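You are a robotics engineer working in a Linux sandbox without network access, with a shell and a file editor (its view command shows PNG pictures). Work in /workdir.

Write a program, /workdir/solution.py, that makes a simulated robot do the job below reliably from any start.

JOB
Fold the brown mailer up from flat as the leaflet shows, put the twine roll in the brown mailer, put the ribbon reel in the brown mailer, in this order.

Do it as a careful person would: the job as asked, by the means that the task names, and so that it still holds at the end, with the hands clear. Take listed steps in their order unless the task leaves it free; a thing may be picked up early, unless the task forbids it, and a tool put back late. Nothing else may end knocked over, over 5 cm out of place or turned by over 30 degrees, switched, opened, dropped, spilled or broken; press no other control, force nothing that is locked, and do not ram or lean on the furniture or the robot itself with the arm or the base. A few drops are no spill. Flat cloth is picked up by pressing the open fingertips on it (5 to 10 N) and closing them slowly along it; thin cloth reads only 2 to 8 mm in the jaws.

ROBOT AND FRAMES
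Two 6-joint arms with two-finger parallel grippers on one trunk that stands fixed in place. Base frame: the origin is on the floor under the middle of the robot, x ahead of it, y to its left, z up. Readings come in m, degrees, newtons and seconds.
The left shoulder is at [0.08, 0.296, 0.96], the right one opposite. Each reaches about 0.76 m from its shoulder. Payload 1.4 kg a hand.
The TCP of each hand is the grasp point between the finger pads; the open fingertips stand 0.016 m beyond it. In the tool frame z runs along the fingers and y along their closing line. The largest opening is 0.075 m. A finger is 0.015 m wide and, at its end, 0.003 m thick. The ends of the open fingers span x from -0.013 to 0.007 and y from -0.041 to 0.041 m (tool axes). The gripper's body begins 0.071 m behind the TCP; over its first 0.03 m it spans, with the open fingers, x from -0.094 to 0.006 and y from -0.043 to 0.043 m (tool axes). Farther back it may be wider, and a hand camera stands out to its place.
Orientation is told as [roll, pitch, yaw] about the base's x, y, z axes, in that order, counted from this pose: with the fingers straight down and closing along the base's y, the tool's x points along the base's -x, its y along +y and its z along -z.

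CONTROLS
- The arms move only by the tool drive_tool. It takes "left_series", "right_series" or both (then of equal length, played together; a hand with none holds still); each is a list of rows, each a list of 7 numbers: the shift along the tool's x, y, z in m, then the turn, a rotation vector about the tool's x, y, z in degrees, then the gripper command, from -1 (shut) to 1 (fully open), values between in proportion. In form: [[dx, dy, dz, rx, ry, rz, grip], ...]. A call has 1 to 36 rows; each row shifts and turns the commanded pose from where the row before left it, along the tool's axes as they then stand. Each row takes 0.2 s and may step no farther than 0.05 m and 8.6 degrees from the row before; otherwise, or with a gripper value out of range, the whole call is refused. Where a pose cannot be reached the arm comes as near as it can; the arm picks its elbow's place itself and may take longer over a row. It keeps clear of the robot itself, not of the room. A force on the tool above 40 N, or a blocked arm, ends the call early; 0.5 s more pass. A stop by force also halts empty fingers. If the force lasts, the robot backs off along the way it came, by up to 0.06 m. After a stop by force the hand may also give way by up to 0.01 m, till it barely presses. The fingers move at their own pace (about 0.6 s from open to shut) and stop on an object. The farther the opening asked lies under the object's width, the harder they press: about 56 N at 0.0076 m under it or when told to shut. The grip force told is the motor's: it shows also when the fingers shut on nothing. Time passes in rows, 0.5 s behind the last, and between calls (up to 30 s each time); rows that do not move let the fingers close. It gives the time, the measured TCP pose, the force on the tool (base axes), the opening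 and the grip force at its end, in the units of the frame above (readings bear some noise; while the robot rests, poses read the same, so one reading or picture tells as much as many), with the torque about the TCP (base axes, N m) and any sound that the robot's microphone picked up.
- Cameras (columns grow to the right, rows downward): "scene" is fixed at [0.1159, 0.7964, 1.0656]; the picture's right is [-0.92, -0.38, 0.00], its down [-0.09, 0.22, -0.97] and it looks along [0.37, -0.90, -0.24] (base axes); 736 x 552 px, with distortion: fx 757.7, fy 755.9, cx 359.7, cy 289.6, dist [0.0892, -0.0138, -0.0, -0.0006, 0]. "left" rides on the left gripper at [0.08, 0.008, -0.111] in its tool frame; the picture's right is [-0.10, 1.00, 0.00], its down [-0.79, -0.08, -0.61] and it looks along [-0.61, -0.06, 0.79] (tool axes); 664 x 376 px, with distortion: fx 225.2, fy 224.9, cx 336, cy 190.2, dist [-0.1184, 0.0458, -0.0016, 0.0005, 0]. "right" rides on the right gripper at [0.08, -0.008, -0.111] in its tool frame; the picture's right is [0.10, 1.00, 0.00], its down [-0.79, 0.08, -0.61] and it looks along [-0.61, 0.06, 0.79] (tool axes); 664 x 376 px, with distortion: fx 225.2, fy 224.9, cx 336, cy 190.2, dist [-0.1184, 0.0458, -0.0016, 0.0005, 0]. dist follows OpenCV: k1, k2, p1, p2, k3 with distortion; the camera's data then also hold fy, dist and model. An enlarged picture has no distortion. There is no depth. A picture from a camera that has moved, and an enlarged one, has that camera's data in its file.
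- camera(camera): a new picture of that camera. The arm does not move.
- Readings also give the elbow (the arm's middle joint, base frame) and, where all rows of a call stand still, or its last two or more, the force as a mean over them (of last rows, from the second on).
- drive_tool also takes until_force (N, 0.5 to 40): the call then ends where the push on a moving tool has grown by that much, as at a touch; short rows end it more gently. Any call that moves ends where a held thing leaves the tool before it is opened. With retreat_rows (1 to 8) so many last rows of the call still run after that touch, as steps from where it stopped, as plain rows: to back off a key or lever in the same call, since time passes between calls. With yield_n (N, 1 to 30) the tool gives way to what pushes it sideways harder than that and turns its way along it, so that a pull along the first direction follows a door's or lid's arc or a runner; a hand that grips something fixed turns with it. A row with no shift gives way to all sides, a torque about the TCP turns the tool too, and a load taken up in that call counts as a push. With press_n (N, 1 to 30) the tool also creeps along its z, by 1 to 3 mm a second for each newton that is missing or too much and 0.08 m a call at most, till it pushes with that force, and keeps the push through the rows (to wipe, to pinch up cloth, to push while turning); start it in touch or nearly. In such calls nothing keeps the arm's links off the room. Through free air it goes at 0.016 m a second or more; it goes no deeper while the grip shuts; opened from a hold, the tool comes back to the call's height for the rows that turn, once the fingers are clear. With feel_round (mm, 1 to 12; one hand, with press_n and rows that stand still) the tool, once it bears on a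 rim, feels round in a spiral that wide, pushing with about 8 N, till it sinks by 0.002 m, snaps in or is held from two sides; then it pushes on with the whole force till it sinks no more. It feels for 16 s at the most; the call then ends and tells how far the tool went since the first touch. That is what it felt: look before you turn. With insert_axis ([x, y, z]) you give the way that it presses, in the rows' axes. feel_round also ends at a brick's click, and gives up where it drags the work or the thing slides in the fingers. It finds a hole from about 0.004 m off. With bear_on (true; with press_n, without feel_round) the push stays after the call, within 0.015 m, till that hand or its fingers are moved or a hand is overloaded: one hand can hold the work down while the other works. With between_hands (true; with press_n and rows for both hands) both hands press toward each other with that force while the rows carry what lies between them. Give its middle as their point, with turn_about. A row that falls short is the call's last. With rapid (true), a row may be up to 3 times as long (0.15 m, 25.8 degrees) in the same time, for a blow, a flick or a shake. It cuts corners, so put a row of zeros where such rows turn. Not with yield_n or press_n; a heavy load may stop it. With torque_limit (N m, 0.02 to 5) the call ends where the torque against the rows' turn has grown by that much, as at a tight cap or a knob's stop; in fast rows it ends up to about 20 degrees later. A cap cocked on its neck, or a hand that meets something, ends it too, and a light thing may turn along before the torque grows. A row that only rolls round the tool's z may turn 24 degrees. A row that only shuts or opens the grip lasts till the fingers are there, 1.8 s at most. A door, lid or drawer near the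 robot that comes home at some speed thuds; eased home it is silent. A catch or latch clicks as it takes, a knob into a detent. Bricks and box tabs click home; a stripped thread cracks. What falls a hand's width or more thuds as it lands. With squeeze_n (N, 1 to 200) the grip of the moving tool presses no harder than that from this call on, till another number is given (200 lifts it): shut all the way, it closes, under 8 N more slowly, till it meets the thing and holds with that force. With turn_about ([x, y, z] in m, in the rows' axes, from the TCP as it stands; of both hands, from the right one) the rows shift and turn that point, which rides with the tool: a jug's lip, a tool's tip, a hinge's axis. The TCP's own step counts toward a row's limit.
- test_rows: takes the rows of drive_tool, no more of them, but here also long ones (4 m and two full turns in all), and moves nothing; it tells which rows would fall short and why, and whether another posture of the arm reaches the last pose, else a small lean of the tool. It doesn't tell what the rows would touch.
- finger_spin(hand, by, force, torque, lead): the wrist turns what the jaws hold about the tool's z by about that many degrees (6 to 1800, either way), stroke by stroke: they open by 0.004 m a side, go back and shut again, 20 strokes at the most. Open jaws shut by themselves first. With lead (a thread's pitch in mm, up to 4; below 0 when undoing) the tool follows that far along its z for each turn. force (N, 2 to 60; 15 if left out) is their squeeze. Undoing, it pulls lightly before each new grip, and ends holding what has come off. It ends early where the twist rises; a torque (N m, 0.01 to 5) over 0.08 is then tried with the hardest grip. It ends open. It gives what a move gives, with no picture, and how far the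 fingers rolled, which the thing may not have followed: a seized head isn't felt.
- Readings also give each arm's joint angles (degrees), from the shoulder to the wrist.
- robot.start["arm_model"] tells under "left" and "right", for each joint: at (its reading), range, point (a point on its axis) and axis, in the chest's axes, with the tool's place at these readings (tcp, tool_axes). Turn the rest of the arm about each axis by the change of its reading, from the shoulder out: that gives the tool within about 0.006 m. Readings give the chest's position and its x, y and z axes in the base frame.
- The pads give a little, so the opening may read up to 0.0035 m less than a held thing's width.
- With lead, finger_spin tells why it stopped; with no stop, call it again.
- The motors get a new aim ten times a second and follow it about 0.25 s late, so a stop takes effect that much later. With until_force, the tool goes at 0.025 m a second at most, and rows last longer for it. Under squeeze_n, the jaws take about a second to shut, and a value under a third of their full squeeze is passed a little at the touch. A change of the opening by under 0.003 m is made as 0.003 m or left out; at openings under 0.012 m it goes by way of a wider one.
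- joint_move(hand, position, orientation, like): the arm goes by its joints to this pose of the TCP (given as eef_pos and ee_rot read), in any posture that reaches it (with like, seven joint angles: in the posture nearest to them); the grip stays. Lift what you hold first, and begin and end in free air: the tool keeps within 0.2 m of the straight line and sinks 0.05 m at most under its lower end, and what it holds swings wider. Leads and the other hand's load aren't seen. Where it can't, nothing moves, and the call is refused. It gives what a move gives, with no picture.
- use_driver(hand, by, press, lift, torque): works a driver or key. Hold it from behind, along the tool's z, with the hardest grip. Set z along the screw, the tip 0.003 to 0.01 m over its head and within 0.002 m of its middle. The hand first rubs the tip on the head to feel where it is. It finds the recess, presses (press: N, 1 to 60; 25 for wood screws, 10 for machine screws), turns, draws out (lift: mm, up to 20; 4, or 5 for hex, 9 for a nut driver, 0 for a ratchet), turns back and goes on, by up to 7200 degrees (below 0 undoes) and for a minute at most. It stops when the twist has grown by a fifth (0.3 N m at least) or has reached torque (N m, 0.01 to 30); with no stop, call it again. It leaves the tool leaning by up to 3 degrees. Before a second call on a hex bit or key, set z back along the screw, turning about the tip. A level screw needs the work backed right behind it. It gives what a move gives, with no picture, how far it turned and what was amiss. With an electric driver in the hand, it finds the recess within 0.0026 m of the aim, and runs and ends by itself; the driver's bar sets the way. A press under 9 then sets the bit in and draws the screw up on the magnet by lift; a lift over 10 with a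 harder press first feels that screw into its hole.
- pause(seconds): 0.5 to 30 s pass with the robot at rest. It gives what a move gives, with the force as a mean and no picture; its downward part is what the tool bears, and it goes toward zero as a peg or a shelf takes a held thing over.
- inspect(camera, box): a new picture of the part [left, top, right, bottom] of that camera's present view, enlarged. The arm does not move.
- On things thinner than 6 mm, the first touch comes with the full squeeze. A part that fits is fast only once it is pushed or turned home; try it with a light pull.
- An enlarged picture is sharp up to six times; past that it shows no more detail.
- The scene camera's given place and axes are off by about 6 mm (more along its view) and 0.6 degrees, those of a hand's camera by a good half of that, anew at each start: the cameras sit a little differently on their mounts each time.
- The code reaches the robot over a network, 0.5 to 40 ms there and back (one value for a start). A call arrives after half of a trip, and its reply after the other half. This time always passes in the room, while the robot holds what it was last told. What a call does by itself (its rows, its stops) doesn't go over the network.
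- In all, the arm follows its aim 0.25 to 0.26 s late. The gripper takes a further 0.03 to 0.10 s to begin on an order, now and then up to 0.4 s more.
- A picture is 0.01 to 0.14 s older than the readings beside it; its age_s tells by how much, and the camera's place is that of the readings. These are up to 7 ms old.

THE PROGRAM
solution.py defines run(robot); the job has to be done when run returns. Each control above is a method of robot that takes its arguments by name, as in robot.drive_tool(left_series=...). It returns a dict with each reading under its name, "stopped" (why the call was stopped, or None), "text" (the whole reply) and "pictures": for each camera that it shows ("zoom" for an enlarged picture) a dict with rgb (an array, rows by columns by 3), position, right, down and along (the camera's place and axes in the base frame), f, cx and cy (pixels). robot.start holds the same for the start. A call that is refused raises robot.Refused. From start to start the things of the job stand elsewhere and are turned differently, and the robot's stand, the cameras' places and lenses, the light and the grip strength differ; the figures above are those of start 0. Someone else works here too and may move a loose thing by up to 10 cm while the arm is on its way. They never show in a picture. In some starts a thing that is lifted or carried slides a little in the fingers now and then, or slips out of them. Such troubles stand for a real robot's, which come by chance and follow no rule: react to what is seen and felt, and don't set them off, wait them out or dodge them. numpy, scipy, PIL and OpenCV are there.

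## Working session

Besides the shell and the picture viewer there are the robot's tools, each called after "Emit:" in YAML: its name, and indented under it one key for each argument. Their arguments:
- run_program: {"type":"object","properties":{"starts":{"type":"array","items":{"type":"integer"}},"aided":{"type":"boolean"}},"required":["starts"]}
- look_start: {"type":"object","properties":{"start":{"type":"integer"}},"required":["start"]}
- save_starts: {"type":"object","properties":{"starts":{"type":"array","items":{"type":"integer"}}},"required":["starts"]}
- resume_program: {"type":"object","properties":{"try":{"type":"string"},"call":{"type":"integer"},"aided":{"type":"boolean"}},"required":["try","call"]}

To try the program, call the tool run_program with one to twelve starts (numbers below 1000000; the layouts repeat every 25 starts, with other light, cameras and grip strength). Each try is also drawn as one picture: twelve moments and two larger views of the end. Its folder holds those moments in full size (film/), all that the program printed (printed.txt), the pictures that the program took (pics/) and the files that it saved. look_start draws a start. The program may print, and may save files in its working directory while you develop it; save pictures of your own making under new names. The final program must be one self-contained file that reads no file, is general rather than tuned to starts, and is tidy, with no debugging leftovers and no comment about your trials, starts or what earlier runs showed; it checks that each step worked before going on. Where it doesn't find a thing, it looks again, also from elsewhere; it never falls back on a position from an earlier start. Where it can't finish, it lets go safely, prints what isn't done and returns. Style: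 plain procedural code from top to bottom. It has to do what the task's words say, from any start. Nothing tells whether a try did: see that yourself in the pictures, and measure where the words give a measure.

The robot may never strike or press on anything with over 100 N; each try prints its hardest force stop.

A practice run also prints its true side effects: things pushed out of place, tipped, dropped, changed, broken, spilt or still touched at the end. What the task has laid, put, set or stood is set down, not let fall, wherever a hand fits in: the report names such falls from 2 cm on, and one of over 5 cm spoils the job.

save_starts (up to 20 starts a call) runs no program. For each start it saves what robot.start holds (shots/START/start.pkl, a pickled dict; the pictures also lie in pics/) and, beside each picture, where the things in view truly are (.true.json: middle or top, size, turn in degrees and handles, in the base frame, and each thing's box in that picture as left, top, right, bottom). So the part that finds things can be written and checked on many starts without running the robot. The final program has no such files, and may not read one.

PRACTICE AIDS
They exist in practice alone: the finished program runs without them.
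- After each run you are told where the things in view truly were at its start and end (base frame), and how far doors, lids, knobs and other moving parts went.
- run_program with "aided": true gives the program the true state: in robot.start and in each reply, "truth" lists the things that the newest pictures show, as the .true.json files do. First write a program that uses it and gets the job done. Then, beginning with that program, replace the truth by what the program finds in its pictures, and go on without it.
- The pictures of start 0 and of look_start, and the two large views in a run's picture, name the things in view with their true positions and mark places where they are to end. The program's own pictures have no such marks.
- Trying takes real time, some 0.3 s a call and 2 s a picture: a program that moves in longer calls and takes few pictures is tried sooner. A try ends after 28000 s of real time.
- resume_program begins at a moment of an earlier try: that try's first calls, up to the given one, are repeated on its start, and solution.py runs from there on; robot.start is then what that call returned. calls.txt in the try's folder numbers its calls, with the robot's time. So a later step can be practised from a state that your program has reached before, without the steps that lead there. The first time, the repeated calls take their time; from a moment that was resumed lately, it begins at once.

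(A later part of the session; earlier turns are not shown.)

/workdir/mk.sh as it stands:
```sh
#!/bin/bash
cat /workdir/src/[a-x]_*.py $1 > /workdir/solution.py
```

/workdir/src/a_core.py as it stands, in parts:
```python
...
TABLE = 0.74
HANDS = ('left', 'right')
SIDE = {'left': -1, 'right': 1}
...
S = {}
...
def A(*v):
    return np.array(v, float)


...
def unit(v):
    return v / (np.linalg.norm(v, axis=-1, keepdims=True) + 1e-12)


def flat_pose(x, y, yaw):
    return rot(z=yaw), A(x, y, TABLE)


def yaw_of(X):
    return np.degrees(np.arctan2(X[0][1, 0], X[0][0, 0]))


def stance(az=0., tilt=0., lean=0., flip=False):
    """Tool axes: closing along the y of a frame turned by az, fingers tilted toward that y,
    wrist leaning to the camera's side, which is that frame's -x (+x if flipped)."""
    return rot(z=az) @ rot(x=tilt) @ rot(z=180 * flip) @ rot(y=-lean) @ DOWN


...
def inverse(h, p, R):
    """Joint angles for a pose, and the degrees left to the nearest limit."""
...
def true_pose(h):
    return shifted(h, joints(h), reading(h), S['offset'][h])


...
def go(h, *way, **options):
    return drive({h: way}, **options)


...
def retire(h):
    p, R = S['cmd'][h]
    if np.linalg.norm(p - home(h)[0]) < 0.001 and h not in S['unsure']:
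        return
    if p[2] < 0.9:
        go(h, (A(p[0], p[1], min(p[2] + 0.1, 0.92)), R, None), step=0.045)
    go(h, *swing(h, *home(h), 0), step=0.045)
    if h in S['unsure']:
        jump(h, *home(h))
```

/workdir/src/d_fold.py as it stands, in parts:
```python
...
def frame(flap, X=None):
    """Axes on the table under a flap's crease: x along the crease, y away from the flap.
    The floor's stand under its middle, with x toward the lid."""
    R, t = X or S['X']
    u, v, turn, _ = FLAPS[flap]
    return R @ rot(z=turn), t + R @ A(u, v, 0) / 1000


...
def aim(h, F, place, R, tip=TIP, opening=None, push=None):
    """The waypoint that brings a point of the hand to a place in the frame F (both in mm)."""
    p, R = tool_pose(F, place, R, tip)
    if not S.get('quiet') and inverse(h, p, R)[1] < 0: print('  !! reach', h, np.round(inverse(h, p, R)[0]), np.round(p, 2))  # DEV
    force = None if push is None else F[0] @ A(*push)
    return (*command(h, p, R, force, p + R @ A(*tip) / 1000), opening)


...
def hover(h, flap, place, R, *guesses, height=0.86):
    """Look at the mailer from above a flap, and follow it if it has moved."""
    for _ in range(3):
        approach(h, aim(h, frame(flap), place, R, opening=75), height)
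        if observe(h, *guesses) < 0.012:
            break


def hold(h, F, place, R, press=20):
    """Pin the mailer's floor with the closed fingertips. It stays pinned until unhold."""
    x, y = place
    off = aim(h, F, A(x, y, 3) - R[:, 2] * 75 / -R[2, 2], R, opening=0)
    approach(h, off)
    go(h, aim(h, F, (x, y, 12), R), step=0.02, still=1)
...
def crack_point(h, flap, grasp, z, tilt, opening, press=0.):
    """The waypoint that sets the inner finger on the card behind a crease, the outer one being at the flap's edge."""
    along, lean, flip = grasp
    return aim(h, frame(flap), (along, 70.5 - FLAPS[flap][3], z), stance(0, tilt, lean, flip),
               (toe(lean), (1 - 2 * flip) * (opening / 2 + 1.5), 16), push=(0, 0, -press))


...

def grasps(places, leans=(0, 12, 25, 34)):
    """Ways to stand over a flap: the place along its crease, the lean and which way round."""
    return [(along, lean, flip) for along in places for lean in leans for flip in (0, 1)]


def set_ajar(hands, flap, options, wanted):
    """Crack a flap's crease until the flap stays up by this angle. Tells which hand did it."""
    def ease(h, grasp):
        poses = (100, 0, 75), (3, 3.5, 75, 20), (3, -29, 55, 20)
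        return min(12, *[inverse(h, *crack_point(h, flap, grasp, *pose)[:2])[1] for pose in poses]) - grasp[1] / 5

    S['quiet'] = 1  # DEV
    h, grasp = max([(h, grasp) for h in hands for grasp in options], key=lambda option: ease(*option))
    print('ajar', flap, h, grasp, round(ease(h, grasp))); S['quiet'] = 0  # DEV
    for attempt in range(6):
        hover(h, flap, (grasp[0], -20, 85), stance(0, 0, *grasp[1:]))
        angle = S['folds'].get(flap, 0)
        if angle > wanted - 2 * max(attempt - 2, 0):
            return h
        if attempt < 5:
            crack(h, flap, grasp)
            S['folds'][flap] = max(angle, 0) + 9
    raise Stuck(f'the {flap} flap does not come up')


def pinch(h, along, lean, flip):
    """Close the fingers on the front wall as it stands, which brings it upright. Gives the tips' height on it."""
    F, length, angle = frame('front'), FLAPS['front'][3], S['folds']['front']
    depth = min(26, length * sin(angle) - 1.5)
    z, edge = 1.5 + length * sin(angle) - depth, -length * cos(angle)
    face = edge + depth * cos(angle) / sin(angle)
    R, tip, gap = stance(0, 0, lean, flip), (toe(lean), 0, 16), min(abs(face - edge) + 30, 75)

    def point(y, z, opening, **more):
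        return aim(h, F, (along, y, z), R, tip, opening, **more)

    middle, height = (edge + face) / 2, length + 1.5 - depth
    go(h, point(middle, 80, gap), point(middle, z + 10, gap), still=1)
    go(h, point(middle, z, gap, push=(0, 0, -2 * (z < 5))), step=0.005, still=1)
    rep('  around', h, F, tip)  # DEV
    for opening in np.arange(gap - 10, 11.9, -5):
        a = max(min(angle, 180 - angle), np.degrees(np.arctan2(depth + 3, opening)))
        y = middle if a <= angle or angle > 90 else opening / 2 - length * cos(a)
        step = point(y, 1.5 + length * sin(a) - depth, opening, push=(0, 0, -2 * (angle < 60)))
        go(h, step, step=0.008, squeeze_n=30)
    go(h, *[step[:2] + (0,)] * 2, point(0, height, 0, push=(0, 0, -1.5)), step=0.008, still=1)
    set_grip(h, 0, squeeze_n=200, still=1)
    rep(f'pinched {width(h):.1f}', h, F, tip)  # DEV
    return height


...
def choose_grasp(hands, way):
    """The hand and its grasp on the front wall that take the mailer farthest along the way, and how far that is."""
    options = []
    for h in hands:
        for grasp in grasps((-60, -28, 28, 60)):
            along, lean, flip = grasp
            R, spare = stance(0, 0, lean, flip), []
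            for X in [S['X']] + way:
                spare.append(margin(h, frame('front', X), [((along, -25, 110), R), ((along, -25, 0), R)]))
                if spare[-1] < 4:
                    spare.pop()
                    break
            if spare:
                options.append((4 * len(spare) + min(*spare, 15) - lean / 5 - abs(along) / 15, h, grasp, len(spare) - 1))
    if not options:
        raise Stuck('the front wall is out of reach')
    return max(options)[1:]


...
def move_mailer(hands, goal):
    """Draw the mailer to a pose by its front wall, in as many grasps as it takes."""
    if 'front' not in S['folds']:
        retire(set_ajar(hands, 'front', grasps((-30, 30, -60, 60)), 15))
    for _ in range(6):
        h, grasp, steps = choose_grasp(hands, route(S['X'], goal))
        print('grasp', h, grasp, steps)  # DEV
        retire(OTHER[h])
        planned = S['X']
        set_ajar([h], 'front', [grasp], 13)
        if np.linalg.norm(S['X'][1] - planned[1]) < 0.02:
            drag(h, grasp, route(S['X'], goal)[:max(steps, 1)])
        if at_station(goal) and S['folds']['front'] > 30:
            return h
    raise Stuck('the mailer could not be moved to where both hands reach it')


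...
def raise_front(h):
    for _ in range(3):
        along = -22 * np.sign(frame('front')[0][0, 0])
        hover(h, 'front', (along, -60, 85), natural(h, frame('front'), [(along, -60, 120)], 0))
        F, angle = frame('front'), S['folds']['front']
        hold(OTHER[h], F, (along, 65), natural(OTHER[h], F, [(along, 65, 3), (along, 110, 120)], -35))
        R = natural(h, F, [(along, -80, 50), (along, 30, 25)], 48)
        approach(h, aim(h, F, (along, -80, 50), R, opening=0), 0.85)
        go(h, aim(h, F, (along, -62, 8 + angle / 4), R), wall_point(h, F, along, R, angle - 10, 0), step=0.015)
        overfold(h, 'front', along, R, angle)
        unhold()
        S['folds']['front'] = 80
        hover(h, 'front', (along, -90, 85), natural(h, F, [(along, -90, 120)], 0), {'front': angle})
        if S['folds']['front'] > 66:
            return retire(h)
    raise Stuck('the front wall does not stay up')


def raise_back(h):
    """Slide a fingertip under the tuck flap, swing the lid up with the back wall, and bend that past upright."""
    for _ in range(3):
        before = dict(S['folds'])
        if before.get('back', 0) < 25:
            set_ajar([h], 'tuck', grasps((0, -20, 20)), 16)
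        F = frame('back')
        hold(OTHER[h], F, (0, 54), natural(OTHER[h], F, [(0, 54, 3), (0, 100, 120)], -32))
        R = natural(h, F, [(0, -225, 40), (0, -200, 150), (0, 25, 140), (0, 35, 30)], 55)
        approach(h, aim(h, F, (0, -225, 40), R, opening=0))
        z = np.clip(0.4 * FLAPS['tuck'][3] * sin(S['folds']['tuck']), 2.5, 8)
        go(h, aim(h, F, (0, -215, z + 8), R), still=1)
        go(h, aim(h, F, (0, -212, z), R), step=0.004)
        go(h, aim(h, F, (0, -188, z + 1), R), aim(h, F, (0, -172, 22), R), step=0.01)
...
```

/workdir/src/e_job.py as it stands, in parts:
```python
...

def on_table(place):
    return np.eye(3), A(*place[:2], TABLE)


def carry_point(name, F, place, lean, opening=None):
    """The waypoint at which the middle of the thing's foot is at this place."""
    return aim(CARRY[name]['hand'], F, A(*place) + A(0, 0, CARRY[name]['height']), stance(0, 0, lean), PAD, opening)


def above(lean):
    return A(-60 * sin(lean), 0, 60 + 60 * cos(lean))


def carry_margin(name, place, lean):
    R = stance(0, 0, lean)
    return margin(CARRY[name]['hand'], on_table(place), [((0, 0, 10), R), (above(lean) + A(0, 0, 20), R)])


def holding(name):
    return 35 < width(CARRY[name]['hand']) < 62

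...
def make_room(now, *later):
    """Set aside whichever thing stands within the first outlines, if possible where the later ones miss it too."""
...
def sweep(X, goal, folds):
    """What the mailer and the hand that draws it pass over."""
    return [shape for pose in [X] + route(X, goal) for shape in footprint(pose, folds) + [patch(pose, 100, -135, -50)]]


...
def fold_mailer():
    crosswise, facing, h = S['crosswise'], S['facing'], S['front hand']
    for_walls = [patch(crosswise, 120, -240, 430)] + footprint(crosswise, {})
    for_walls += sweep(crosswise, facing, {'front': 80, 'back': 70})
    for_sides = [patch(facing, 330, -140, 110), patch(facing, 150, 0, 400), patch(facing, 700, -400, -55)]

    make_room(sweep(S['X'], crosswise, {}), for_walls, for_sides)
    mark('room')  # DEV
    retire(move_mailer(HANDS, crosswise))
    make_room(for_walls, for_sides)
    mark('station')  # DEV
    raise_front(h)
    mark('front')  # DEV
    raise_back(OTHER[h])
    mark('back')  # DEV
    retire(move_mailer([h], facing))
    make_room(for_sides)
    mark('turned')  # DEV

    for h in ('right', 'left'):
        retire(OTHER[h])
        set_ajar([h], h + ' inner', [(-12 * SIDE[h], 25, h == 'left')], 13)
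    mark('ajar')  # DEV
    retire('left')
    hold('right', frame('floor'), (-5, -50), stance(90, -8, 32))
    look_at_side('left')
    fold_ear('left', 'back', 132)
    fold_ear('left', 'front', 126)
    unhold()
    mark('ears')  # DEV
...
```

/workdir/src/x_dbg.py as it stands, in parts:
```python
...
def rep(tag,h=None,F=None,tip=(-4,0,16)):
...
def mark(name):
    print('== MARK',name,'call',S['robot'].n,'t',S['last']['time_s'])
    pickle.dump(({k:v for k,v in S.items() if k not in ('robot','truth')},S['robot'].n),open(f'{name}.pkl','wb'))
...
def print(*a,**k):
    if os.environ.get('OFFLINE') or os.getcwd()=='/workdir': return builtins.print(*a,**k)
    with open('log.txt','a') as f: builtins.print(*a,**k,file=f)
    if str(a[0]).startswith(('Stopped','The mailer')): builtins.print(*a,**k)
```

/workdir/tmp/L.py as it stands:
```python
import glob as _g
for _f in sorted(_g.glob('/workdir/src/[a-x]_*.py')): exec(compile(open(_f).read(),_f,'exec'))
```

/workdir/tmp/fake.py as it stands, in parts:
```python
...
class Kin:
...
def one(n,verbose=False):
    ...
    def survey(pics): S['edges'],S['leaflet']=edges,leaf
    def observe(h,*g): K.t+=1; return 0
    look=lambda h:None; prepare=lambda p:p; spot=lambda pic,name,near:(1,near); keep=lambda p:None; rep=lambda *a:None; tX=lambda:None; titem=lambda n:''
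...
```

```bash
cd /workdir && python3 - <<'EOF'
p='/workdir/src/d_fold.py'; s=open(p).read()
s=s.replace("def grasps(places, leans=(0, 12, 25, 34)):","def grasps(*places):").replace("for lean in leans for","for lean in (0, 12, 25) for")
s=s.replace("grasps((-60, -28, 28, 60))","FRONT_GRASPS").replace("grasps((-30, 30, -60, 60))","FRONT_GRASPS").replace("grasps((0, -20, 20))","grasps(0, -20, 20)")
a=s.index('def set_ajar('); b=s.index('    for attempt in range(6):\n        hover(h, flap')
s=s[:a]+'''FRONT_GRASPS = grasps(-30, 30, -60, 60)


def choose_crack(hands, flap, options):
    """How easily the flap can be cracked at best, and by which hand and grasp."""
    def ease(h, grasp):
        poses = (100, 0, 75), (3, 3.5, 75, 20), (3, -29, 55, 20)
        return min(12, *[inverse(h, *crack_point(h, flap, grasp, *pose)[:2])[1] for pose in poses]) - grasp[1] / 5

    S['quiet'] = 1  # DEV
    best = max([(ease(h, grasp), h, grasp) for h in hands for grasp in options], key=lambda option: option[0])
    print('ajar', flap, best); S['quiet'] = 0  # DEV
    return best


def set_ajar(h, flap, grasp, wanted):
    """Crack a flap's crease until the flap stays up by this angle."""
'''+s[b:]
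s=s.replace('''max(attempt - 2, 0):
            return h
''','''max(attempt - 2, 0):
            return
''')
s=s.replace('''    if 'front' not in S['folds']:
        retire(set_ajar(hands, 'front', FRONT_GRASPS, 15))
''','')
s=s.replace("set_ajar([h], 'front', [grasp], 13)","hover(h, 'front', (grasp[0], -20, 85), stance(0, 0, *grasp[1:]))")
s=s.replace('''> 30:
            return h
''','''> 30:
            return retire(h)
''')
s=s.replace("set_ajar([h], 'tuck', grasps(0, -20, 20), 16)","set_ajar(h, 'tuck', choose_crack([h], 'tuck', grasps(0, -20, 20))[2], 16)")
s=s.replace('''def pinch(h,''','''def on_table(place):
    return np.eye(3), A(*place[:2], TABLE)


def pull(goal, press=5):
    """Slide the flat blank toward a place with the fingertips pressed on its floor."""
    h, R = 'left' if S['X'][1][1] > 0 else 'right', stance(0, 0, 20)
    hover(h, 'floor', (0, 0, 85), frame('floor')[0].T @ R)
    F, G, toward = on_table(S['X'][1]), on_table(goal[1]), unit(goal[1] - S['X'][1])
    go(h, aim(h, F, (0, 0, 12), R, opening=0), step=0.02, still=1)
    go(h, aim(h, F, (0, 0, 3), R, push=(0, 0, -press)), step=0.005, still=1)
    go(h, aim(h, G, (0, 0, 3), R, push=press * (0.45 * toward - A(0, 0, 1))), step=0.008, still=2)
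    rep('pulled', h, G)  # DEV
    S['X'] = flat_pose(*true_pose(h)[0][:2], yaw_of(S['X']))
    go(h, aim(h, on_table(S['X'][1]), (0, 0, 10), R), aim(h, on_table(S['X'][1]), (0, 0, 85), R, opening=75))
    observe(h)
    retire(h)


def pinch(h,''')
open(p,'w').write(s)
p='/workdir/src/e_job.py'; s=open(p).read()
s=s.replace('''def on_table(place):
    return np.eye(3), A(*place[:2], TABLE)


''','')
s=s.replace("set_ajar([h], h + ' inner', [(-12 * SIDE[h], 25, h == 'left')], 13)","set_ajar(h, h + ' inner', (-12 * SIDE[h], 25, h == 'left'), 13)")
s=s.replace('''    make_room(sweep(S['X'], crosswise, {}), for_walls, for_sides)
    mark('room')  # DEV
    retire(move_mailer(HANDS, crosswise))
''','''    for _ in range(3):
        if choose_crack(HANDS, 'front', FRONT_GRASPS)[0] < 5:
            nearer = flat_pose(0.42, 0, yaw_of(S['X']))
            make_room(sweep(S['X'], nearer, {}) + sweep(nearer, crosswise, {}), for_walls, for_sides)
            pull(nearer)
    make_room(sweep(S['X'], crosswise, {}), for_walls, for_sides)
    mark('room')  # DEV
    _, first, grasp = choose_crack(HANDS, 'front', FRONT_GRASPS)
    set_ajar(first, 'front', grasp, 15)
    move_mailer(HANDS, crosswise)
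''').replace("retire(move_mailer([h], facing))","move_mailer([h], facing)")
s=s.replace('''        if choose_crack(HANDS, 'front', FRONT_GRASPS)[0] < 5:
            nearer = flat_pose(0.42, 0, yaw_of(S['X']))
            make_room(sweep(S['X'], nearer, {}) + sweep(nearer, crosswise, {}), for_walls, for_sides)
            pull(nearer)
''','''        if choose_crack(HANDS, 'front', FRONT_GRASPS)[0] > 4:
            break
        nearer = flat_pose(0.42, 0, yaw_of(S['X']))
        make_room(sweep(S['X'], nearer, {}) + sweep(nearer, crosswise, {}), for_walls, for_sides)
        pull(nearer)
''')
open(p,'w').write(s)
p='/workdir/tmp/fake.py'; s=open(p).read()
s=s.replace("def observe(h,*g): K.t+=1; return 0","""def observe(h,*g): K.t+=1; return 0""")
open(p,'w').write(s)
EOF
(python3 tmp/fake.py "[12,3,9,7,1,22]" v > tmp/f1.txt 2>&1 & python3 tmp/fake.py "[21,19,4,16,17,8]" v > tmp/f2.txt 2>&1; wait); cat tmp/f1.txt tmp/f2.txt | grep -v "^\[(" | cut -c1-170 | grep -v "aside\|tuck"
```

```text
#12 [0.514, 0.12] 52.0 [ 0.3   0.74 -0.3   0.47] t 789 calls 450 cpu 18 
     ajar front (np.float64(-2.6603648338971766), 'right', (-60, 25, 0))
     ajar front (12.0, 'right', (-30, 0, 0))
     ajar front (12.0, 'right', (-30, 0, 0))
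     grasp right (-30, 0, 0) 8
     grasp right (-30, 0, 0) 6
     grasp right (30, 0, 1) 8
#3 [0.489, -0.023] -95.0 [ 0.34  0.76 -0.39  0.36] t 779 calls 442 cpu 16 
     ajar front (7.0, 'right', (30, 25, 1))
     ajar front (7.0, 'right', (30, 25, 1))
     grasp right (60, 12, 1) 8
     grasp left (-30, 12, 1) 6
     grasp left (-30, 0, 0) 8
#9 [0.409, 0.026] -8.0 [ 0.29  0.71 -0.3   0.45] t 758 calls 433 cpu 14 
     ajar front (12.0, 'left', (-30, 0, 0))
     ajar front (12.0, 'left', (-30, 0, 0))
     grasp right (-30, 0, 0) 8
     grasp right (60, 12, 0) 6
     grasp right (30, 0, 1) 8
   BAD left -4 [45.0, 60.0, 28.0, 92.0, 90.0, 37.0] [0.37, -0.04, 0.92] ['retire', 'move_mailer', 'fold_mailer']
#7 [0.471, -0.063] -99.0 [ 0.33  0.75 -0.44  0.31] t 775 calls 442 cpu 16 
     ajar front (12.0, 'right', (60, 0, 1))
     ajar front (12.0, 'right', (60, 0, 1))
     grasp right (60, 12, 1) 8
     grasp left (30, 0, 1) 6
     grasp left (-30, 0, 0) 8
#1 [0.451, -0.003] -104.0 [ 0.31  0.73 -0.35  0.4 ] t 777 calls 442 cpu 15 
     ajar front (12.0, 'right', (60, 0, 1))
     ajar front (12.0, 'right', (60, 0, 1))
     grasp right (60, 12, 1) 8
     grasp left (30, 0, 1) 6
     grasp left (30, 0, 0) 8
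#22 [0.383, -0.053] -93.0 [ 0.24  0.66 -0.41  0.34] t 779 calls 445 cpu 14 
     ajar front (12.0, 'left', (-60, 0, 0))
     ajar front (12.0, 'left', (-60, 0, 0))
     grasp right (60, 0, 1) 8
     grasp left (-30, 0, 1) 6
     grasp left (30, 0, 0) 8
#21 [0.521, -0.139] 114.0 [ 0.27  0.72 -0.41  0.34] t 793 calls 450 cpu 21 
     ajar front (-99.0, 'left', (-30, 0, 0))
     ajar front (12.0, 'left', (30, 0, 1))
     ajar front (12.0, 'left', (30, 0, 1))
     grasp left (60, 0, 1) 8
     grasp left (-30, 0, 1) 6
     grasp left (30, 0, 0) 8
#19 [0.387, 0.114] 49.0 [ 0.24  0.66 -0.25  0.5 ] t 770 calls 442 cpu 16 
     ajar front (12.0, 'left', (-30, 0, 0))
     ajar front (12.0, 'left', (-30, 0, 0))
     grasp left (-60, 0, 0) 8
     grasp right (30, 0, 0) 6
     grasp right (30, 0, 1) 8
#4 [0.484, 0.028] -81.0 [ 0.34  0.65 -0.34  0.42] t 776 calls 444 cpu 10 
     ajar front (9.6, 'left', (-60, 12, 0))
     ajar front (9.6, 'left', (-60, 12, 0))
     grasp left (-30, 12, 0) 8
     grasp right (30, 0, 0) 6
     grasp right (30, 0, 1) 8
#16 [0.416, 0.137] 29.0 [ 0.24  0.69 -0.32  0.44] t 768 calls 442 cpu 10 
     ajar front (12.0, 'left', (-30, 0, 0))
     ajar front (12.0, 'left', (-30, 0, 0))
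     grasp left (-60, 0, 0) 8
     grasp right (30, 0, 0) 6
     grasp right (30, 0, 1) 8
#17 [0.495, 0.081] -3.0 [ 0.25  0.71 -0.27  0.48] t 775 calls 445 cpu 16 
     ajar front (np.float64(9.971496163882364), 'left', (-60, 0, 0))
     ajar front (np.float64(9.971496163882364), 'left', (-60, 0, 0))
     grasp right (-30, 12, 0) 8
     grasp right (30, 0, 0) 6
     grasp right (30, 0, 1) 8
   BAD left -99 [35.0, 70.0, 9.0, 101.0, 90.0, 32.0] [0.43, 0.01, 0.92] ['retire', 'move_mailer', 'fold_mailer']
#8 [0.399, -0.01] 32.0 [ 0.24  0.66 -0.35  0.4 ] t 767 calls 442 cpu 12 
     ajar front (12.0, 'right', (-30, 0, 0))
     ajar front (12.0, 'right', (-30, 0, 0))
     grasp right (-30, 0, 0) 8
     grasp right (30, 0, 0) 6
     grasp right (30, 0, 1) 8
```

```bash
cd /workdir && python3 - <<'EOF'
p='/workdir/src/d_fold.py'; s=open(p).read()
s=s.replace('''        return min(12, *[inverse(h, *crack_point(h, flap, grasp, *pose)[:2])[1] for pose in poses]) - grasp[1] / 5
''','''        spare = min(inverse(h, *crack_point(h, flap, grasp, *pose)[:2])[1] for pose in poses)
        return min(spare, 12) + spare / 20 - grasp[1] / 5 - abs(grasp[0]) / 60
''')
open(p,'w').write(s)
p='/workdir/src/a_core.py'; s=open(p).read()
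s=s.replace('''    if p[2] < 0.9:
        go(h, (A(p[0], p[1], min(p[2] + 0.1, 0.92)), R, None), step=0.045)''','''    if p[2] < 0.85:
        go(h, (A(p[0], p[1], 0.86), R, None), step=0.045)''')
open(p,'w').write(s)
EOF
python3 tmp/fake.py "[17]" | cut -c1-170; ./mk.sh; python3 -m pyflakes solution.py 2>&1 | head; df -h /workdir | tail -1; du -sh runs
```

```text
#17 [0.495, 0.081] -3.0 [ 0.25  0.71 -0.27  0.48] t 774 calls 442 cpu 12 
python3.13: No module named pyflakes
/dev/vda        252G  2.8G   79G   4% /
1.3G	runs
```

Emit:
run_program:
  starts: [0,2,3,4,9,11,12,17,19,21,22,24]
  aided: true

```text
start 0: the program ran to its end; ended at 260 s after 175 calls; force stops 0; side effects: none; picture: runs/054_start0/film.png
truly, at the start (base frame, m): brown mailer middle [0.504, 0.139, 0.741], turned 169.0 degrees; twine roll middle [0.394, 0.313, 0.759], turned -74.0 degrees; brown mailer inside top [0.503, 0.135, 0.743], turned 169.0 degrees; ribbon reel middle [0.471, -0.162, 0.75], turned -115.0 degrees; brown mailer right inner wall middle [0.333, 0.172, 0.741], turned to -0.0 degrees (shut 90.0, open 0.0); brown mailer right wall top middle [0.362, 0.166, 0.741], turned to -0.0 degrees (shut 90.0, open 0.0); brown mailer right front ear middle [0.413, 0.235, 0.741], turned to -0.0 degrees (shut 90.0, open 0.0); brown mailer right outer wall middle [0.391, 0.161, 0.741], turned to -0.0 degrees (shut 90.0, open 0.0); brown mailer right back ear middle [0.385, 0.084, 0.741], turned to 0.0 degrees (shut 90.0, open 0.0); brown mailer front wall middle [0.519, 0.216, 0.741], turned to 0.0 degrees (shut 90.0, open 0.0); brown mailer right lid wing middle [0.381, 0.005, 0.741], turned to 0.0 degrees (shut 90.0, open 0.0); brown mailer back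 wall middle [0.49, 0.063, 0.741], turned to -0.0 degrees (shut 90.0, open 0.0); brown mailer lid middle [0.475, -0.012, 0.741], turned to -0.0 degrees (shut 90.0, open 0.0); brown mailer left front ear middle [0.624, 0.195, 0.741], turned to -0.0 degrees (shut 90.0, open 0.0); brown mailer left outer wall middle [0.617, 0.118, 0.741], turned to -0.0 degrees (shut 90.0, open 0.0); brown mailer left back ear middle [0.595, 0.044, 0.741], turned to 0.0 degrees (shut 90.0, open 0.0)
truly, at the end (base frame, m): brown mailer middle [0.502, 0.138, 0.742], turned 170.0 degrees; twine roll middle [0.394, 0.313, 0.759], turned -74.0 degrees; brown mailer inside top [0.501, 0.134, 0.743], turned 170.0 degrees; ribbon reel middle [0.625, -0.21, 0.75], turned -115.0 degrees; brown mailer right front ear middle [0.41, 0.232, 0.745], turned to 0.0 degrees (shut 90.0, open 0.0); brown mailer right inner wall middle [0.331, 0.169, 0.742], turned to 0.0 degrees (shut 90.0, open 0.0); brown mailer right wall top middle [0.359, 0.164, 0.742], turned to 0.0 degrees (shut 90.0, open 0.0); brown mailer right outer wall middle [0.389, 0.159, 0.742], turned to 0.1 degrees (shut 90.0, open 0.0); brown mailer front wall middle [0.516, 0.214, 0.745], turned to 7.5 degrees (shut 90.0, open 0.0); brown mailer right back ear middle [0.383, 0.082, 0.742], turned to 0.1 degrees (shut 90.0, open 0.0); brown mailer tuck flap middle [0.461, -0.085, 0.742], turned to -0.0 degrees (shut 90.0, open 0.0); brown mailer back wall middle [0.488, 0.061, 0.741], turned to 0.0 degrees (shut 90.0, open 0.0); brown mailer left front ear middle [0.621, 0.194, 0.745], turned to -0.0 degrees (shut 90.0, open 0.0); wooden tray middle [0.515, 0.595, 0.754], turned -90.0 degrees; brown mailer right lid wing middle [0.38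, 0.003, 0.742], turned to 0.0 degrees (shut 90.0, open 0.0); brown mailer lid middle [0.474, -0.014, 0.742], turned to 0.0 degrees (shut 90.0, open 0.0)
truly, parts that move: brown mailer right inner wall turns from 90 (shut) to 0 (open) degrees: -0 at the start, -0 to -0 on the way, 0 at the end; brown mailer right wall top turns from 90 (shut) to 0 (open) degrees: -0 at the start, -0 to -0 on the way, 0 at the end; brown mailer right front ear turns from 90 (shut) to 0 (open) degrees: -0 at the start, -0 to -0 on the way, 0 at the end; brown mailer right outer wall turns from 90 (shut) to 0 (open) degrees: -0 at the start, -0 to 0.6 on the way, 0.1 at the end; brown mailer right back ear turns from 90 (shut) to 0 (open) degrees: 0 at the start, 0 to 0.1 on the way, 0.1 at the end; brown mailer front wall turns from 90 (shut) to 0 (open) degrees: 0 at the start, 0 to 7.5 on the way, 7.5 at the end; brown mailer right lid wing turns from 90 (shut) to 0 (open) degrees: 0 at the start, 0 to 0 on the way, 0 at the end; brown mailer back wall turns from 90 (shut) to 0 (open) degrees: -0 at the start, -0 to -0 on the way, 0 at the end
Stopped, because the front flap does not come up. Not done: fold the mailer, put the twine roll in the mailer, put the ribbon reel in the mailer.

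start 2: the program ran to its end; ended at 950 s after 627 calls; force stops 5, the hardest at 40 N; side effects: none; picture: runs/054_start2/film.png
truly, at the start (base frame, m): brown mailer middle [0.472, -0.096, 0.741], turned -18.0 degrees; twine roll middle [0.355, 0.209, 0.759], turned -156.0 degrees; brown mailer inside top [0.473, -0.092, 0.743], turned -18.0 degrees; ribbon reel middle [0.337, -0.369, 0.75], turned -27.0 degrees; brown mailer left back ear middle [0.394, 0.01, 0.741], turned to 0.0 degrees (shut 90.0, open 0.0); brown mailer left lid wing middle [0.429, 0.081, 0.741], turned to 0.0 degrees (shut 90.0, open 0.0); brown mailer left inner wall middle [0.307, -0.042, 0.741], turned to -0.0 degrees (shut 90.0, open 0.0); brown mailer left wall top middle [0.334, -0.051, 0.741], turned to -0.0 degrees (shut 90.0, open 0.0); brown mailer left outer wall middle [0.363, -0.06, 0.741], turned to -0.0 degrees (shut 90.0, open 0.0); brown mailer left front ear middle [0.346, -0.136, 0.741], turned to -0.0 degrees (shut 90.0, open 0.0); brown mailer back wall middle [0.496, -0.022, 0.741], turned to -0.0 degrees (shut 90.0, open 0.0); brown mailer lid middle [0.52, 0.051, 0.741], turned to -0.0 degrees (shut 90.0, open 0.0); brown mailer tuck flap middle [0.543, 0.12, 0.741], turned to -0.0 degrees (shut 90.0, open 0.0); brown mailer front wall middle [0.448, -0.17, 0.741], turned to 0.0 degrees (shut 90.0, open 0.0); brown mailer right lid wing middle [0.612, 0.022, 0.741], turned to 0.0 degrees (shut 90.0, open 0.0); brown mailer right back ear middle [0.598, -0.056, 0.741], turned to 0.0 degrees (shut 90.0, open 0.0)
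truly, at the end (base frame, m): brown mailer middle [0.382, -0.016, 0.741], turned -96.0 degrees; twine roll middle [0.562, 0.216, 0.759], turned -157.0 degrees; brown mailer inside top [0.386, -0.017, 0.743], turned -96.0 degrees; ribbon reel middle [0.401, -0.396, 0.75], turned -26.0 degrees; brown mailer right inner wall middle [0.367, -0.165, 0.773], turned to 15.5 degrees (shut 90.0, open 0.0); wooden tray middle [0.415, 0.445, 0.754], turned -90.0 degrees; brown mailer right lid wing middle [0.467, -0.122, 0.836], turned to 0.1 degrees (shut 90.0, open 0.0); brown mailer right wall top middle [0.367, -0.158, 0.745], turned to 61.9 degrees (shut 90.0, open 0.0); brown mailer left inner wall middle [0.4, 0.156, 0.748], turned to 13.6 degrees (shut 90.0, open 0.0); brown mailer right front ear middle [0.317, -0.117, 0.766], turned to 1.2 degrees (shut 90.0, open 0.0); brown mailer right outer wall middle [0.37, -0.131, 0.742], turned to 0.0 degrees (shut 90.0, open 0.0); brown mailer right back ear middle [0.415, -0.108, 0.774], turned to 83.5 degrees (shut 90.0, open 0.0); brown mailer left wall top middle [0.397, 0.128, 0.742], turned to 0.2 degrees (shut 90.0, open 0.0); brown mailer left front ear middle [0.358, 0.077, 0.769], turned to 76.3 degrees (shut 90.0, open 0.0); brown mailer left outer wall middle [0.394, 0.098, 0.742], turned to 0.0 degrees (shut 90.0, open 0.0); brown mailer left lid wing middle [0.487, 0.069, 0.836], turned to 0.1 degrees (shut 90.0, open 0.0)
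truly, parts that move: brown mailer left back ear turns from 90 (shut) to 0 (open) degrees: 0 at the start, 0 to 126.1 on the way, 67.5 at the end; brown mailer left lid wing turns from 90 (shut) to 0 (open) degrees: 0 at the start, 0 to 0.2 on the way, 0.1 at the end; brown mailer left inner wall turns from 90 (shut) to 0 (open) degrees: -0 at the start, -0.1 to 34 on the way, 13.6 at the end; brown mailer left wall top turns from 90 (shut) to 0 (open) degrees: -0 at the start, -0 to 13.5 on the way, 0.2 at the end; brown mailer left outer wall turns from 90 (shut) to 0 (open) degrees: -0 at the start, -0.3 to 2.1 on the way, 0 at the end; brown mailer left front ear turns from 90 (shut) to 0 (open) degrees: -0 at the start, -4.8 to 135.6 on the way, 76.3 at the end; brown mailer back wall turns from 90 (shut) to 0 (open) degrees: -0 at the start, -0.1 to 127.1 on the way, 65.3 at the end; brown mailer lid turns from 90 (shut) to 0 (open) degrees: -0 at the start, -9.3 to 14.6 on the way, -0.4 at the end
Stopped, because the tab of the right wall is not in its slot. Not done: fold the mailer, put the twine roll in the mailer, put the ribbon reel in the mailer.

start 3: the program ran to its end; ended at 964 s after 620 calls; force stops 0; side effects: none; picture: runs/054_start3/film.png
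truly, at the start (base frame, m): brown mailer middle [0.489, -0.023, 0.741], turned -95.0 degrees; twine roll middle [0.485, 0.248, 0.759], turned -127.0 degrees; brown mailer inside top [0.493, -0.024, 0.743], turned -95.0 degrees; ribbon reel middle [0.378, -0.278, 0.75], turned 155.0 degrees; wooden tray middle [0.515, 0.495, 0.754], turned -90.0 degrees; brown mailer right inner wall middle [0.473, -0.197, 0.741], turned to -0.0 degrees (shut 90.0, open 0.0); brown mailer left inner wall middle [0.505, 0.15, 0.741], turned to -0.0 degrees (shut 90.0, open 0.0)
truly, at the end (base frame, m): brown mailer middle [0.459, -0.017, 0.741], turned -85.0 degrees; twine roll middle [0.621, 0.252, 0.759], turned -127.0 degrees; brown mailer inside top [0.463, -0.017, 0.743], turned -85.0 degrees; ribbon reel middle [0.633, -0.286, 0.75], turned 154.0 degrees; brown mailer right wall top middle [0.47, -0.139, 0.786], turned to 20.4 degrees (shut 90.0, open 0.0); brown mailer right inner wall middle [0.468, -0.12, 0.805], turned to 72.0 degrees (shut 90.0, open 0.0); brown mailer left inner wall middle [0.443, 0.155, 0.747], turned to 12.7 degrees (shut 90.0, open 0.0); brown mailer right front ear middle [0.433, -0.105, 0.77], turned to 89.2 degrees (shut 90.0, open 0.0); brown mailer right outer wall middle [0.468, -0.122, 0.762], turned to 51.4 degrees (shut 90.0, open 0.0); brown mailer left wall top middle [0.445, 0.127, 0.742], turned to 0.1 degrees (shut 90.0, open 0.0); wooden tray middle [0.515, 0.495, 0.754], turned -90.0 degrees; brown mailer right lid wing middle [0.548, -0.106, 0.841], turned to 0.4 degrees (shut 90.0, open 0.0); brown mailer left front ear middle [0.417, 0.069, 0.77], turned to 78.1 degrees (shut 90.0, open 0.0); brown mailer left lid wing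 middle [0.53, 0.086, 0.841], turned to -0.3 degrees (shut 90.0, open 0.0); brown mailer right back ear middle [0.504, -0.103, 0.772], turned to 77.7 degrees (shut 90.0, open 0.0); brown mailer left outer wall middle [0.448, 0.097, 0.742], turned to 0.0 degrees (shut 90.0, open 0.0)
truly, parts that move: brown mailer right inner wall turns from 90 (shut) to 0 (open) degrees: -0 at the start, -0.2 to 122.9 on the way, 72 at the end; brown mailer left inner wall turns from 90 (shut) to 0 (open) degrees: -0 at the start, -0.2 to 37 on the way, 12.7 at the end; brown mailer left front ear turns from 90 (shut) to 0 (open) degrees: -0 at the start, -5.2 to 136.2 on the way, 78.1 at the end; brown mailer left wall top turns from 90 (shut) to 0 (open) degrees: -0 at the start, -0.1 to 13.5 on the way, 0.1 at the end; brown mailer left outer wall turns from 90 (shut) to 0 (open) degrees: -0 at the start, -0.2 to 1.3 on the way, 0 at the end; brown mailer left back ear turns from 90 (shut) to 0 (open) degrees: 0 at the start, 0 to 127.6 on the way, 75.5 at the end; brown mailer front wall turns from 90 (shut) to 0 (open) degrees: 0 at the start, 0 to 137.2 on the way, 81.1 at the end; brown mailer right wall top turns from 90 (shut) to 0 (open) degrees: -0 at the start, -0.1 to 90.8 on the way, 20.4 at the end
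Stopped, because the tab of the right wall is not in its slot. Not done: fold the mailer, put the twine roll in the mailer, put the ribbon reel in the mailer.

start 4: the program ran to its end; ended at 923 s after 585 calls; force stops 0; side effects: none; picture: runs/054_start4/film.png
truly, at the start (base frame, m): brown mailer middle [0.484, 0.028, 0.741], turned -81.0 degrees; twine roll middle [0.654, 0.236, 0.759], turned -110.0 degrees; brown mailer inside top [0.488, 0.028, 0.743], turned -81.0 degrees; ribbon reel middle [0.539, -0.25, 0.75], turned 77.0 degrees; brown mailer left front ear middle [0.392, 0.122, 0.741], turned to -0.0 degrees (shut 90.0, open 0.0); brown mailer left inner wall middle [0.458, 0.199, 0.741], turned to -0.0 degrees (shut 90.0, open 0.0); brown mailer left wall top middle [0.462, 0.171, 0.741], turned to -0.0 degrees (shut 90.0, open 0.0); brown mailer left outer wall middle [0.467, 0.141, 0.741], turned to -0.0 degrees (shut 90.0, open 0.0); brown mailer front wall middle [0.407, 0.016, 0.741], turned to 0.0 degrees (shut 90.0, open 0.0); brown mailer left back ear middle [0.544, 0.145, 0.741], turned to 0.0 degrees (shut 90.0, open 0.0); brown mailer back wall middle [0.562, 0.04, 0.741], turned to -0.0 degrees (shut 90.0, open 0.0); brown mailer left lid wing middle [0.623, 0.146, 0.741], turned to 0.0 degrees (shut 90.0, open 0.0); brown mailer right front ear middle [0.425, -0.09, 0.741], turned to -0.0 degrees (shut 90.0, open 0.0); brown mailer right outer wall middle [0.502, -0.086, 0.741], turned to -0.0 degrees (shut 90.0, open 0.0); brown mailer lid middle [0.637, 0.051, 0.741], turned to -0.0 degrees (shut 90.0, open 0.0); brown mailer right back ear middle [0.576, -0.067, 0.741], turned to 0.0 degrees (shut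 90.0, open 0.0)
truly, at the end (base frame, m): brown mailer middle [0.498, -0.014, 0.742], turned -75.0 degrees; twine roll middle [0.663, 0.261, 0.759], turned -109.0 degrees; brown mailer inside top [0.502, -0.013, 0.743], turned -75.0 degrees; ribbon reel middle [0.62, -0.276, 0.75], turned 77.0 degrees; brown mailer left inner wall middle [0.453, 0.153, 0.749], turned to 16.5 degrees (shut 90.0, open 0.0); brown mailer left wall top middle [0.46, 0.126, 0.742], turned to 0.3 degrees (shut 90.0, open 0.0); brown mailer right wall top middle [0.53, -0.132, 0.786], turned to 30.0 degrees (shut 90.0, open 0.0); brown mailer right inner wall middle [0.524, -0.11, 0.801], turned to 72.5 degrees (shut 90.0, open 0.0); brown mailer right front ear middle [0.487, -0.106, 0.771], turned to 87.0 degrees (shut 90.0, open 0.0); brown mailer left lid wing middle [0.551, 0.1, 0.841], turned to 0.2 degrees (shut 90.0, open 0.0); brown mailer left front ear middle [0.438, 0.067, 0.77], turned to 64.8 degrees (shut 90.0, open 0.0); brown mailer left outer wall middle [0.468, 0.097, 0.741], turned to -0.0 degrees (shut 90.0, open 0.0); brown mailer right outer wall middle [0.526, -0.115, 0.762], turned to 51.1 degrees (shut 90.0, open 0.0); brown mailer left back ear middle [0.511, 0.085, 0.772], turned to 70.3 degrees (shut 90.0, open 0.0); brown mailer front wall middle [0.444, -0.029, 0.767], turned to 78.6 degrees (shut 90.0, open 0.0); brown mailer right back ear middle [0.558, -0.09, 0.772], turned to 79.9 degrees (shut 90.0, open 0.0)
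truly, parts that move: brown mailer left front ear turns from 90 (shut) to 0 (open) degrees: -0 at the start, -4.8 to 136.4 on the way, 64.8 at the end; brown mailer left inner wall turns from 90 (shut) to 0 (open) degrees: -0 at the start, -0.5 to 42.8 on the way, 16.5 at the end; brown mailer left wall top turns from 90 (shut) to 0 (open) degrees: -0 at the start, -0.3 to 7.5 on the way, 0.3 at the end; brown mailer left outer wall turns from 90 (shut) to 0 (open) degrees: -0 at the start, -0.3 to 0.5 on the way, -0 at the end; brown mailer front wall turns from 90 (shut) to 0 (open) degrees: 0 at the start, 0 to 137 on the way, 78.6 at the end; brown mailer left back ear turns from 90 (shut) to 0 (open) degrees: 0 at the start, 0 to 125.1 on the way, 70.3 at the end; brown mailer back wall turns from 90 (shut) to 0 (open) degrees: -0 at the start, -0.1 to 128.2 on the way, 73.6 at the end; brown mailer left lid wing turns from 90 (shut) to 0 (open) degrees: 0 at the start, 0 to 0.3 on the way, 0.2 at the end
Stopped, because the tab of the right wall is not in its slot. Not done: fold the mailer, put the twine roll in the mailer, put the ribbon reel in the mailer.

start 9: the program ran to its end; ended at 357 s after 283 calls; force stops 0; side effects: none; picture: runs/054_start9/film.png
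truly, at the start (base frame, m): brown mailer middle [0.409, 0.026, 0.741], turned -8.0 degrees; twine roll middle [0.496, 0.342, 0.759], turned -33.0 degrees; brown mailer inside top [0.409, 0.03, 0.743], turned -8.0 degrees; ribbon reel middle [0.649, -0.199, 0.75], turned -120.0 degrees; brown mailer left back ear middle [0.313, 0.117, 0.741], turned to 0.0 degrees (shut 90.0, open 0.0); brown mailer left lid wing middle [0.335, 0.193, 0.741], turned to 0.0 degrees (shut 90.0, open 0.0); brown mailer left outer wall middle [0.295, 0.042, 0.741], turned to -0.0 degrees (shut 90.0, open 0.0); brown mailer left wall top middle [0.265, 0.047, 0.741], turned to -0.0 degrees (shut 90.0, open 0.0); brown mailer left inner wall middle [0.237, 0.051, 0.741], turned to -0.0 degrees (shut 90.0, open 0.0); brown mailer back wall middle [0.42, 0.104, 0.741], turned to -0.0 degrees (shut 90.0, open 0.0); brown mailer lid middle [0.43, 0.179, 0.741], turned to -0.0 degrees (shut 90.0, open 0.0); brown mailer left front ear middle [0.292, -0.034, 0.741], turned to -0.0 degrees (shut 90.0, open 0.0); brown mailer tuck flap middle [0.441, 0.251, 0.741], turned to -0.0 degrees (shut 90.0, open 0.0); brown mailer front wall middle [0.398, -0.051, 0.741], turned to 0.0 degrees (shut 90.0, open 0.0); brown mailer right lid wing middle [0.526, 0.167, 0.741], turned to 0.0 degrees (shut 90.0, open 0.0); brown mailer right back ear middle [0.526, 0.087, 0.741], turned to 0.0 degrees (shut 90.0, open 0.0)
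truly, at the end (base frame, m): brown mailer middle [0.426, 0.091, 0.742], turned -10.0 degrees; twine roll middle [0.501, 0.359, 0.759], turned -22.0 degrees; brown mailer inside top [0.427, 0.095, 0.743], turned -10.0 degrees; ribbon reel middle [0.649, -0.199, 0.75], turned -120.0 degrees; brown mailer left lid wing middle [0.359, 0.261, 0.742], turned to 0.1 degrees (shut 90.0, open 0.0); brown mailer tuck flap middle [0.467, 0.315, 0.742], turned to 0.0 degrees (shut 90.0, open 0.0); brown mailer left back ear middle [0.334, 0.186, 0.742], turned to 0.4 degrees (shut 90.0, open 0.0); brown mailer lid middle [0.454, 0.243, 0.742], turned to 0.0 degrees (shut 90.0, open 0.0); brown mailer back wall middle [0.44, 0.168, 0.742], turned to -0.3 degrees (shut 90.0, open 0.0); brown mailer left wall top middle [0.283, 0.117, 0.742], turned to -0.1 degrees (shut 90.0, open 0.0); brown mailer left outer wall middle [0.313, 0.112, 0.742], turned to 0.4 degrees (shut 90.0, open 0.0); brown mailer left inner wall middle [0.255, 0.123, 0.742], turned to -0.1 degrees (shut 90.0, open 0.0); brown mailer right lid wing middle [0.548, 0.226, 0.742], turned to 0.2 degrees (shut 90.0, open 0.0); brown mailer right back ear middle [0.545, 0.147, 0.742], turned to 0.1 degrees (shut 90.0, open 0.0); wooden tray middle [0.465, 0.595, 0.754], turned -90.0 degrees; brown mailer left front ear middle [0.307, 0.036, 0.747], turned to -0.0 degrees (shut 90.0, open 0.0)
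truly, parts that move: brown mailer left back ear turns from 90 (shut) to 0 (open) degrees: 0 at the start, 0 to 0.4 on the way, 0.4 at the end; brown mailer left lid wing turns from 90 (shut) to 0 (open) degrees: 0 at the start, 0 to 0.1 on the way, 0.1 at the end; brown mailer left outer wall turns from 90 (shut) to 0 (open) degrees: -0 at the start, -0 to 0.7 on the way, 0.4 at the end; brown mailer left wall top turns from 90 (shut) to 0 (open) degrees: -0 at the start, -0.1 to -0 on the way, -0.1 at the end; brown mailer left inner wall turns from 90 (shut) to 0 (open) degrees: -0 at the start, -0.1 to -0 on the way, -0.1 at the end; brown mailer back wall turns from 90 (shut) to 0 (open) degrees: -0 at the start, -0.4 to 0.1 on the way, -0.3 at the end; brown mailer lid turns from 90 (shut) to 0 (open) degrees: -0 at the start, -0 to -0 on the way, 0 at the end; brown mailer left front ear turns from 90 (shut) to 0 (open) degrees: -0 at the start, -0 to -0 on the way, -0 at the end
Stopped, because the mailer could not be moved to where both hands reach it. Not done: fold the mailer, put the twine roll in the mailer, put the ribbon reel in the mailer.

start 11: the program ran to its end; ended at 886 s after 568 calls; force stops 1, the hardest at 40 N; side effects: none; picture: runs/054_start11/film.png
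truly, at the start (base frame, m): brown mailer middle [0.358, -0.084, 0.741], turned -109.0 degrees; twine roll middle [0.346, 0.263, 0.759], turned -31.0 degrees; brown mailer inside top [0.362, -0.085, 0.743], turned -109.0 degrees; ribbon reel middle [0.344, -0.329, 0.75], turned -43.0 degrees; brown mailer left front ear middle [0.32, 0.042, 0.741], turned to -0.0 degrees (shut 90.0, open 0.0); brown mailer left wall top middle [0.404, 0.053, 0.741], turned to -0.0 degrees (shut 90.0, open 0.0); brown mailer left outer wall middle [0.395, 0.025, 0.741], turned to -0.0 degrees (shut 90.0, open 0.0); brown mailer left inner wall middle [0.414, 0.081, 0.741], turned to -0.0 degrees (shut 90.0, open 0.0); brown mailer front wall middle [0.284, -0.059, 0.741], turned to 0.0 degrees (shut 90.0, open 0.0); brown mailer right wall top middle [0.311, -0.221, 0.741], turned to -0.0 degrees (shut 90.0, open 0.0); brown mailer right outer wall middle [0.321, -0.193, 0.741], turned to -0.0 degrees (shut 90.0, open 0.0); brown mailer right inner wall middle [0.302, -0.248, 0.741], turned to -0.0 degrees (shut 90.0, open 0.0); brown mailer left back ear middle [0.465, -0.007, 0.741], turned to 0.0 degrees (shut 90.0, open 0.0); brown mailer right back ear middle [0.396, -0.21, 0.741], turned to 0.0 degrees (shut 90.0, open 0.0); brown mailer right front ear middle [0.251, -0.161, 0.741], turned to -0.0 degrees (shut 90.0, open 0.0); brown mailer right lid wing middle [0.474, -0.225, 0.741], turned to 0.0 degrees (shut 90.0, open 0.0)
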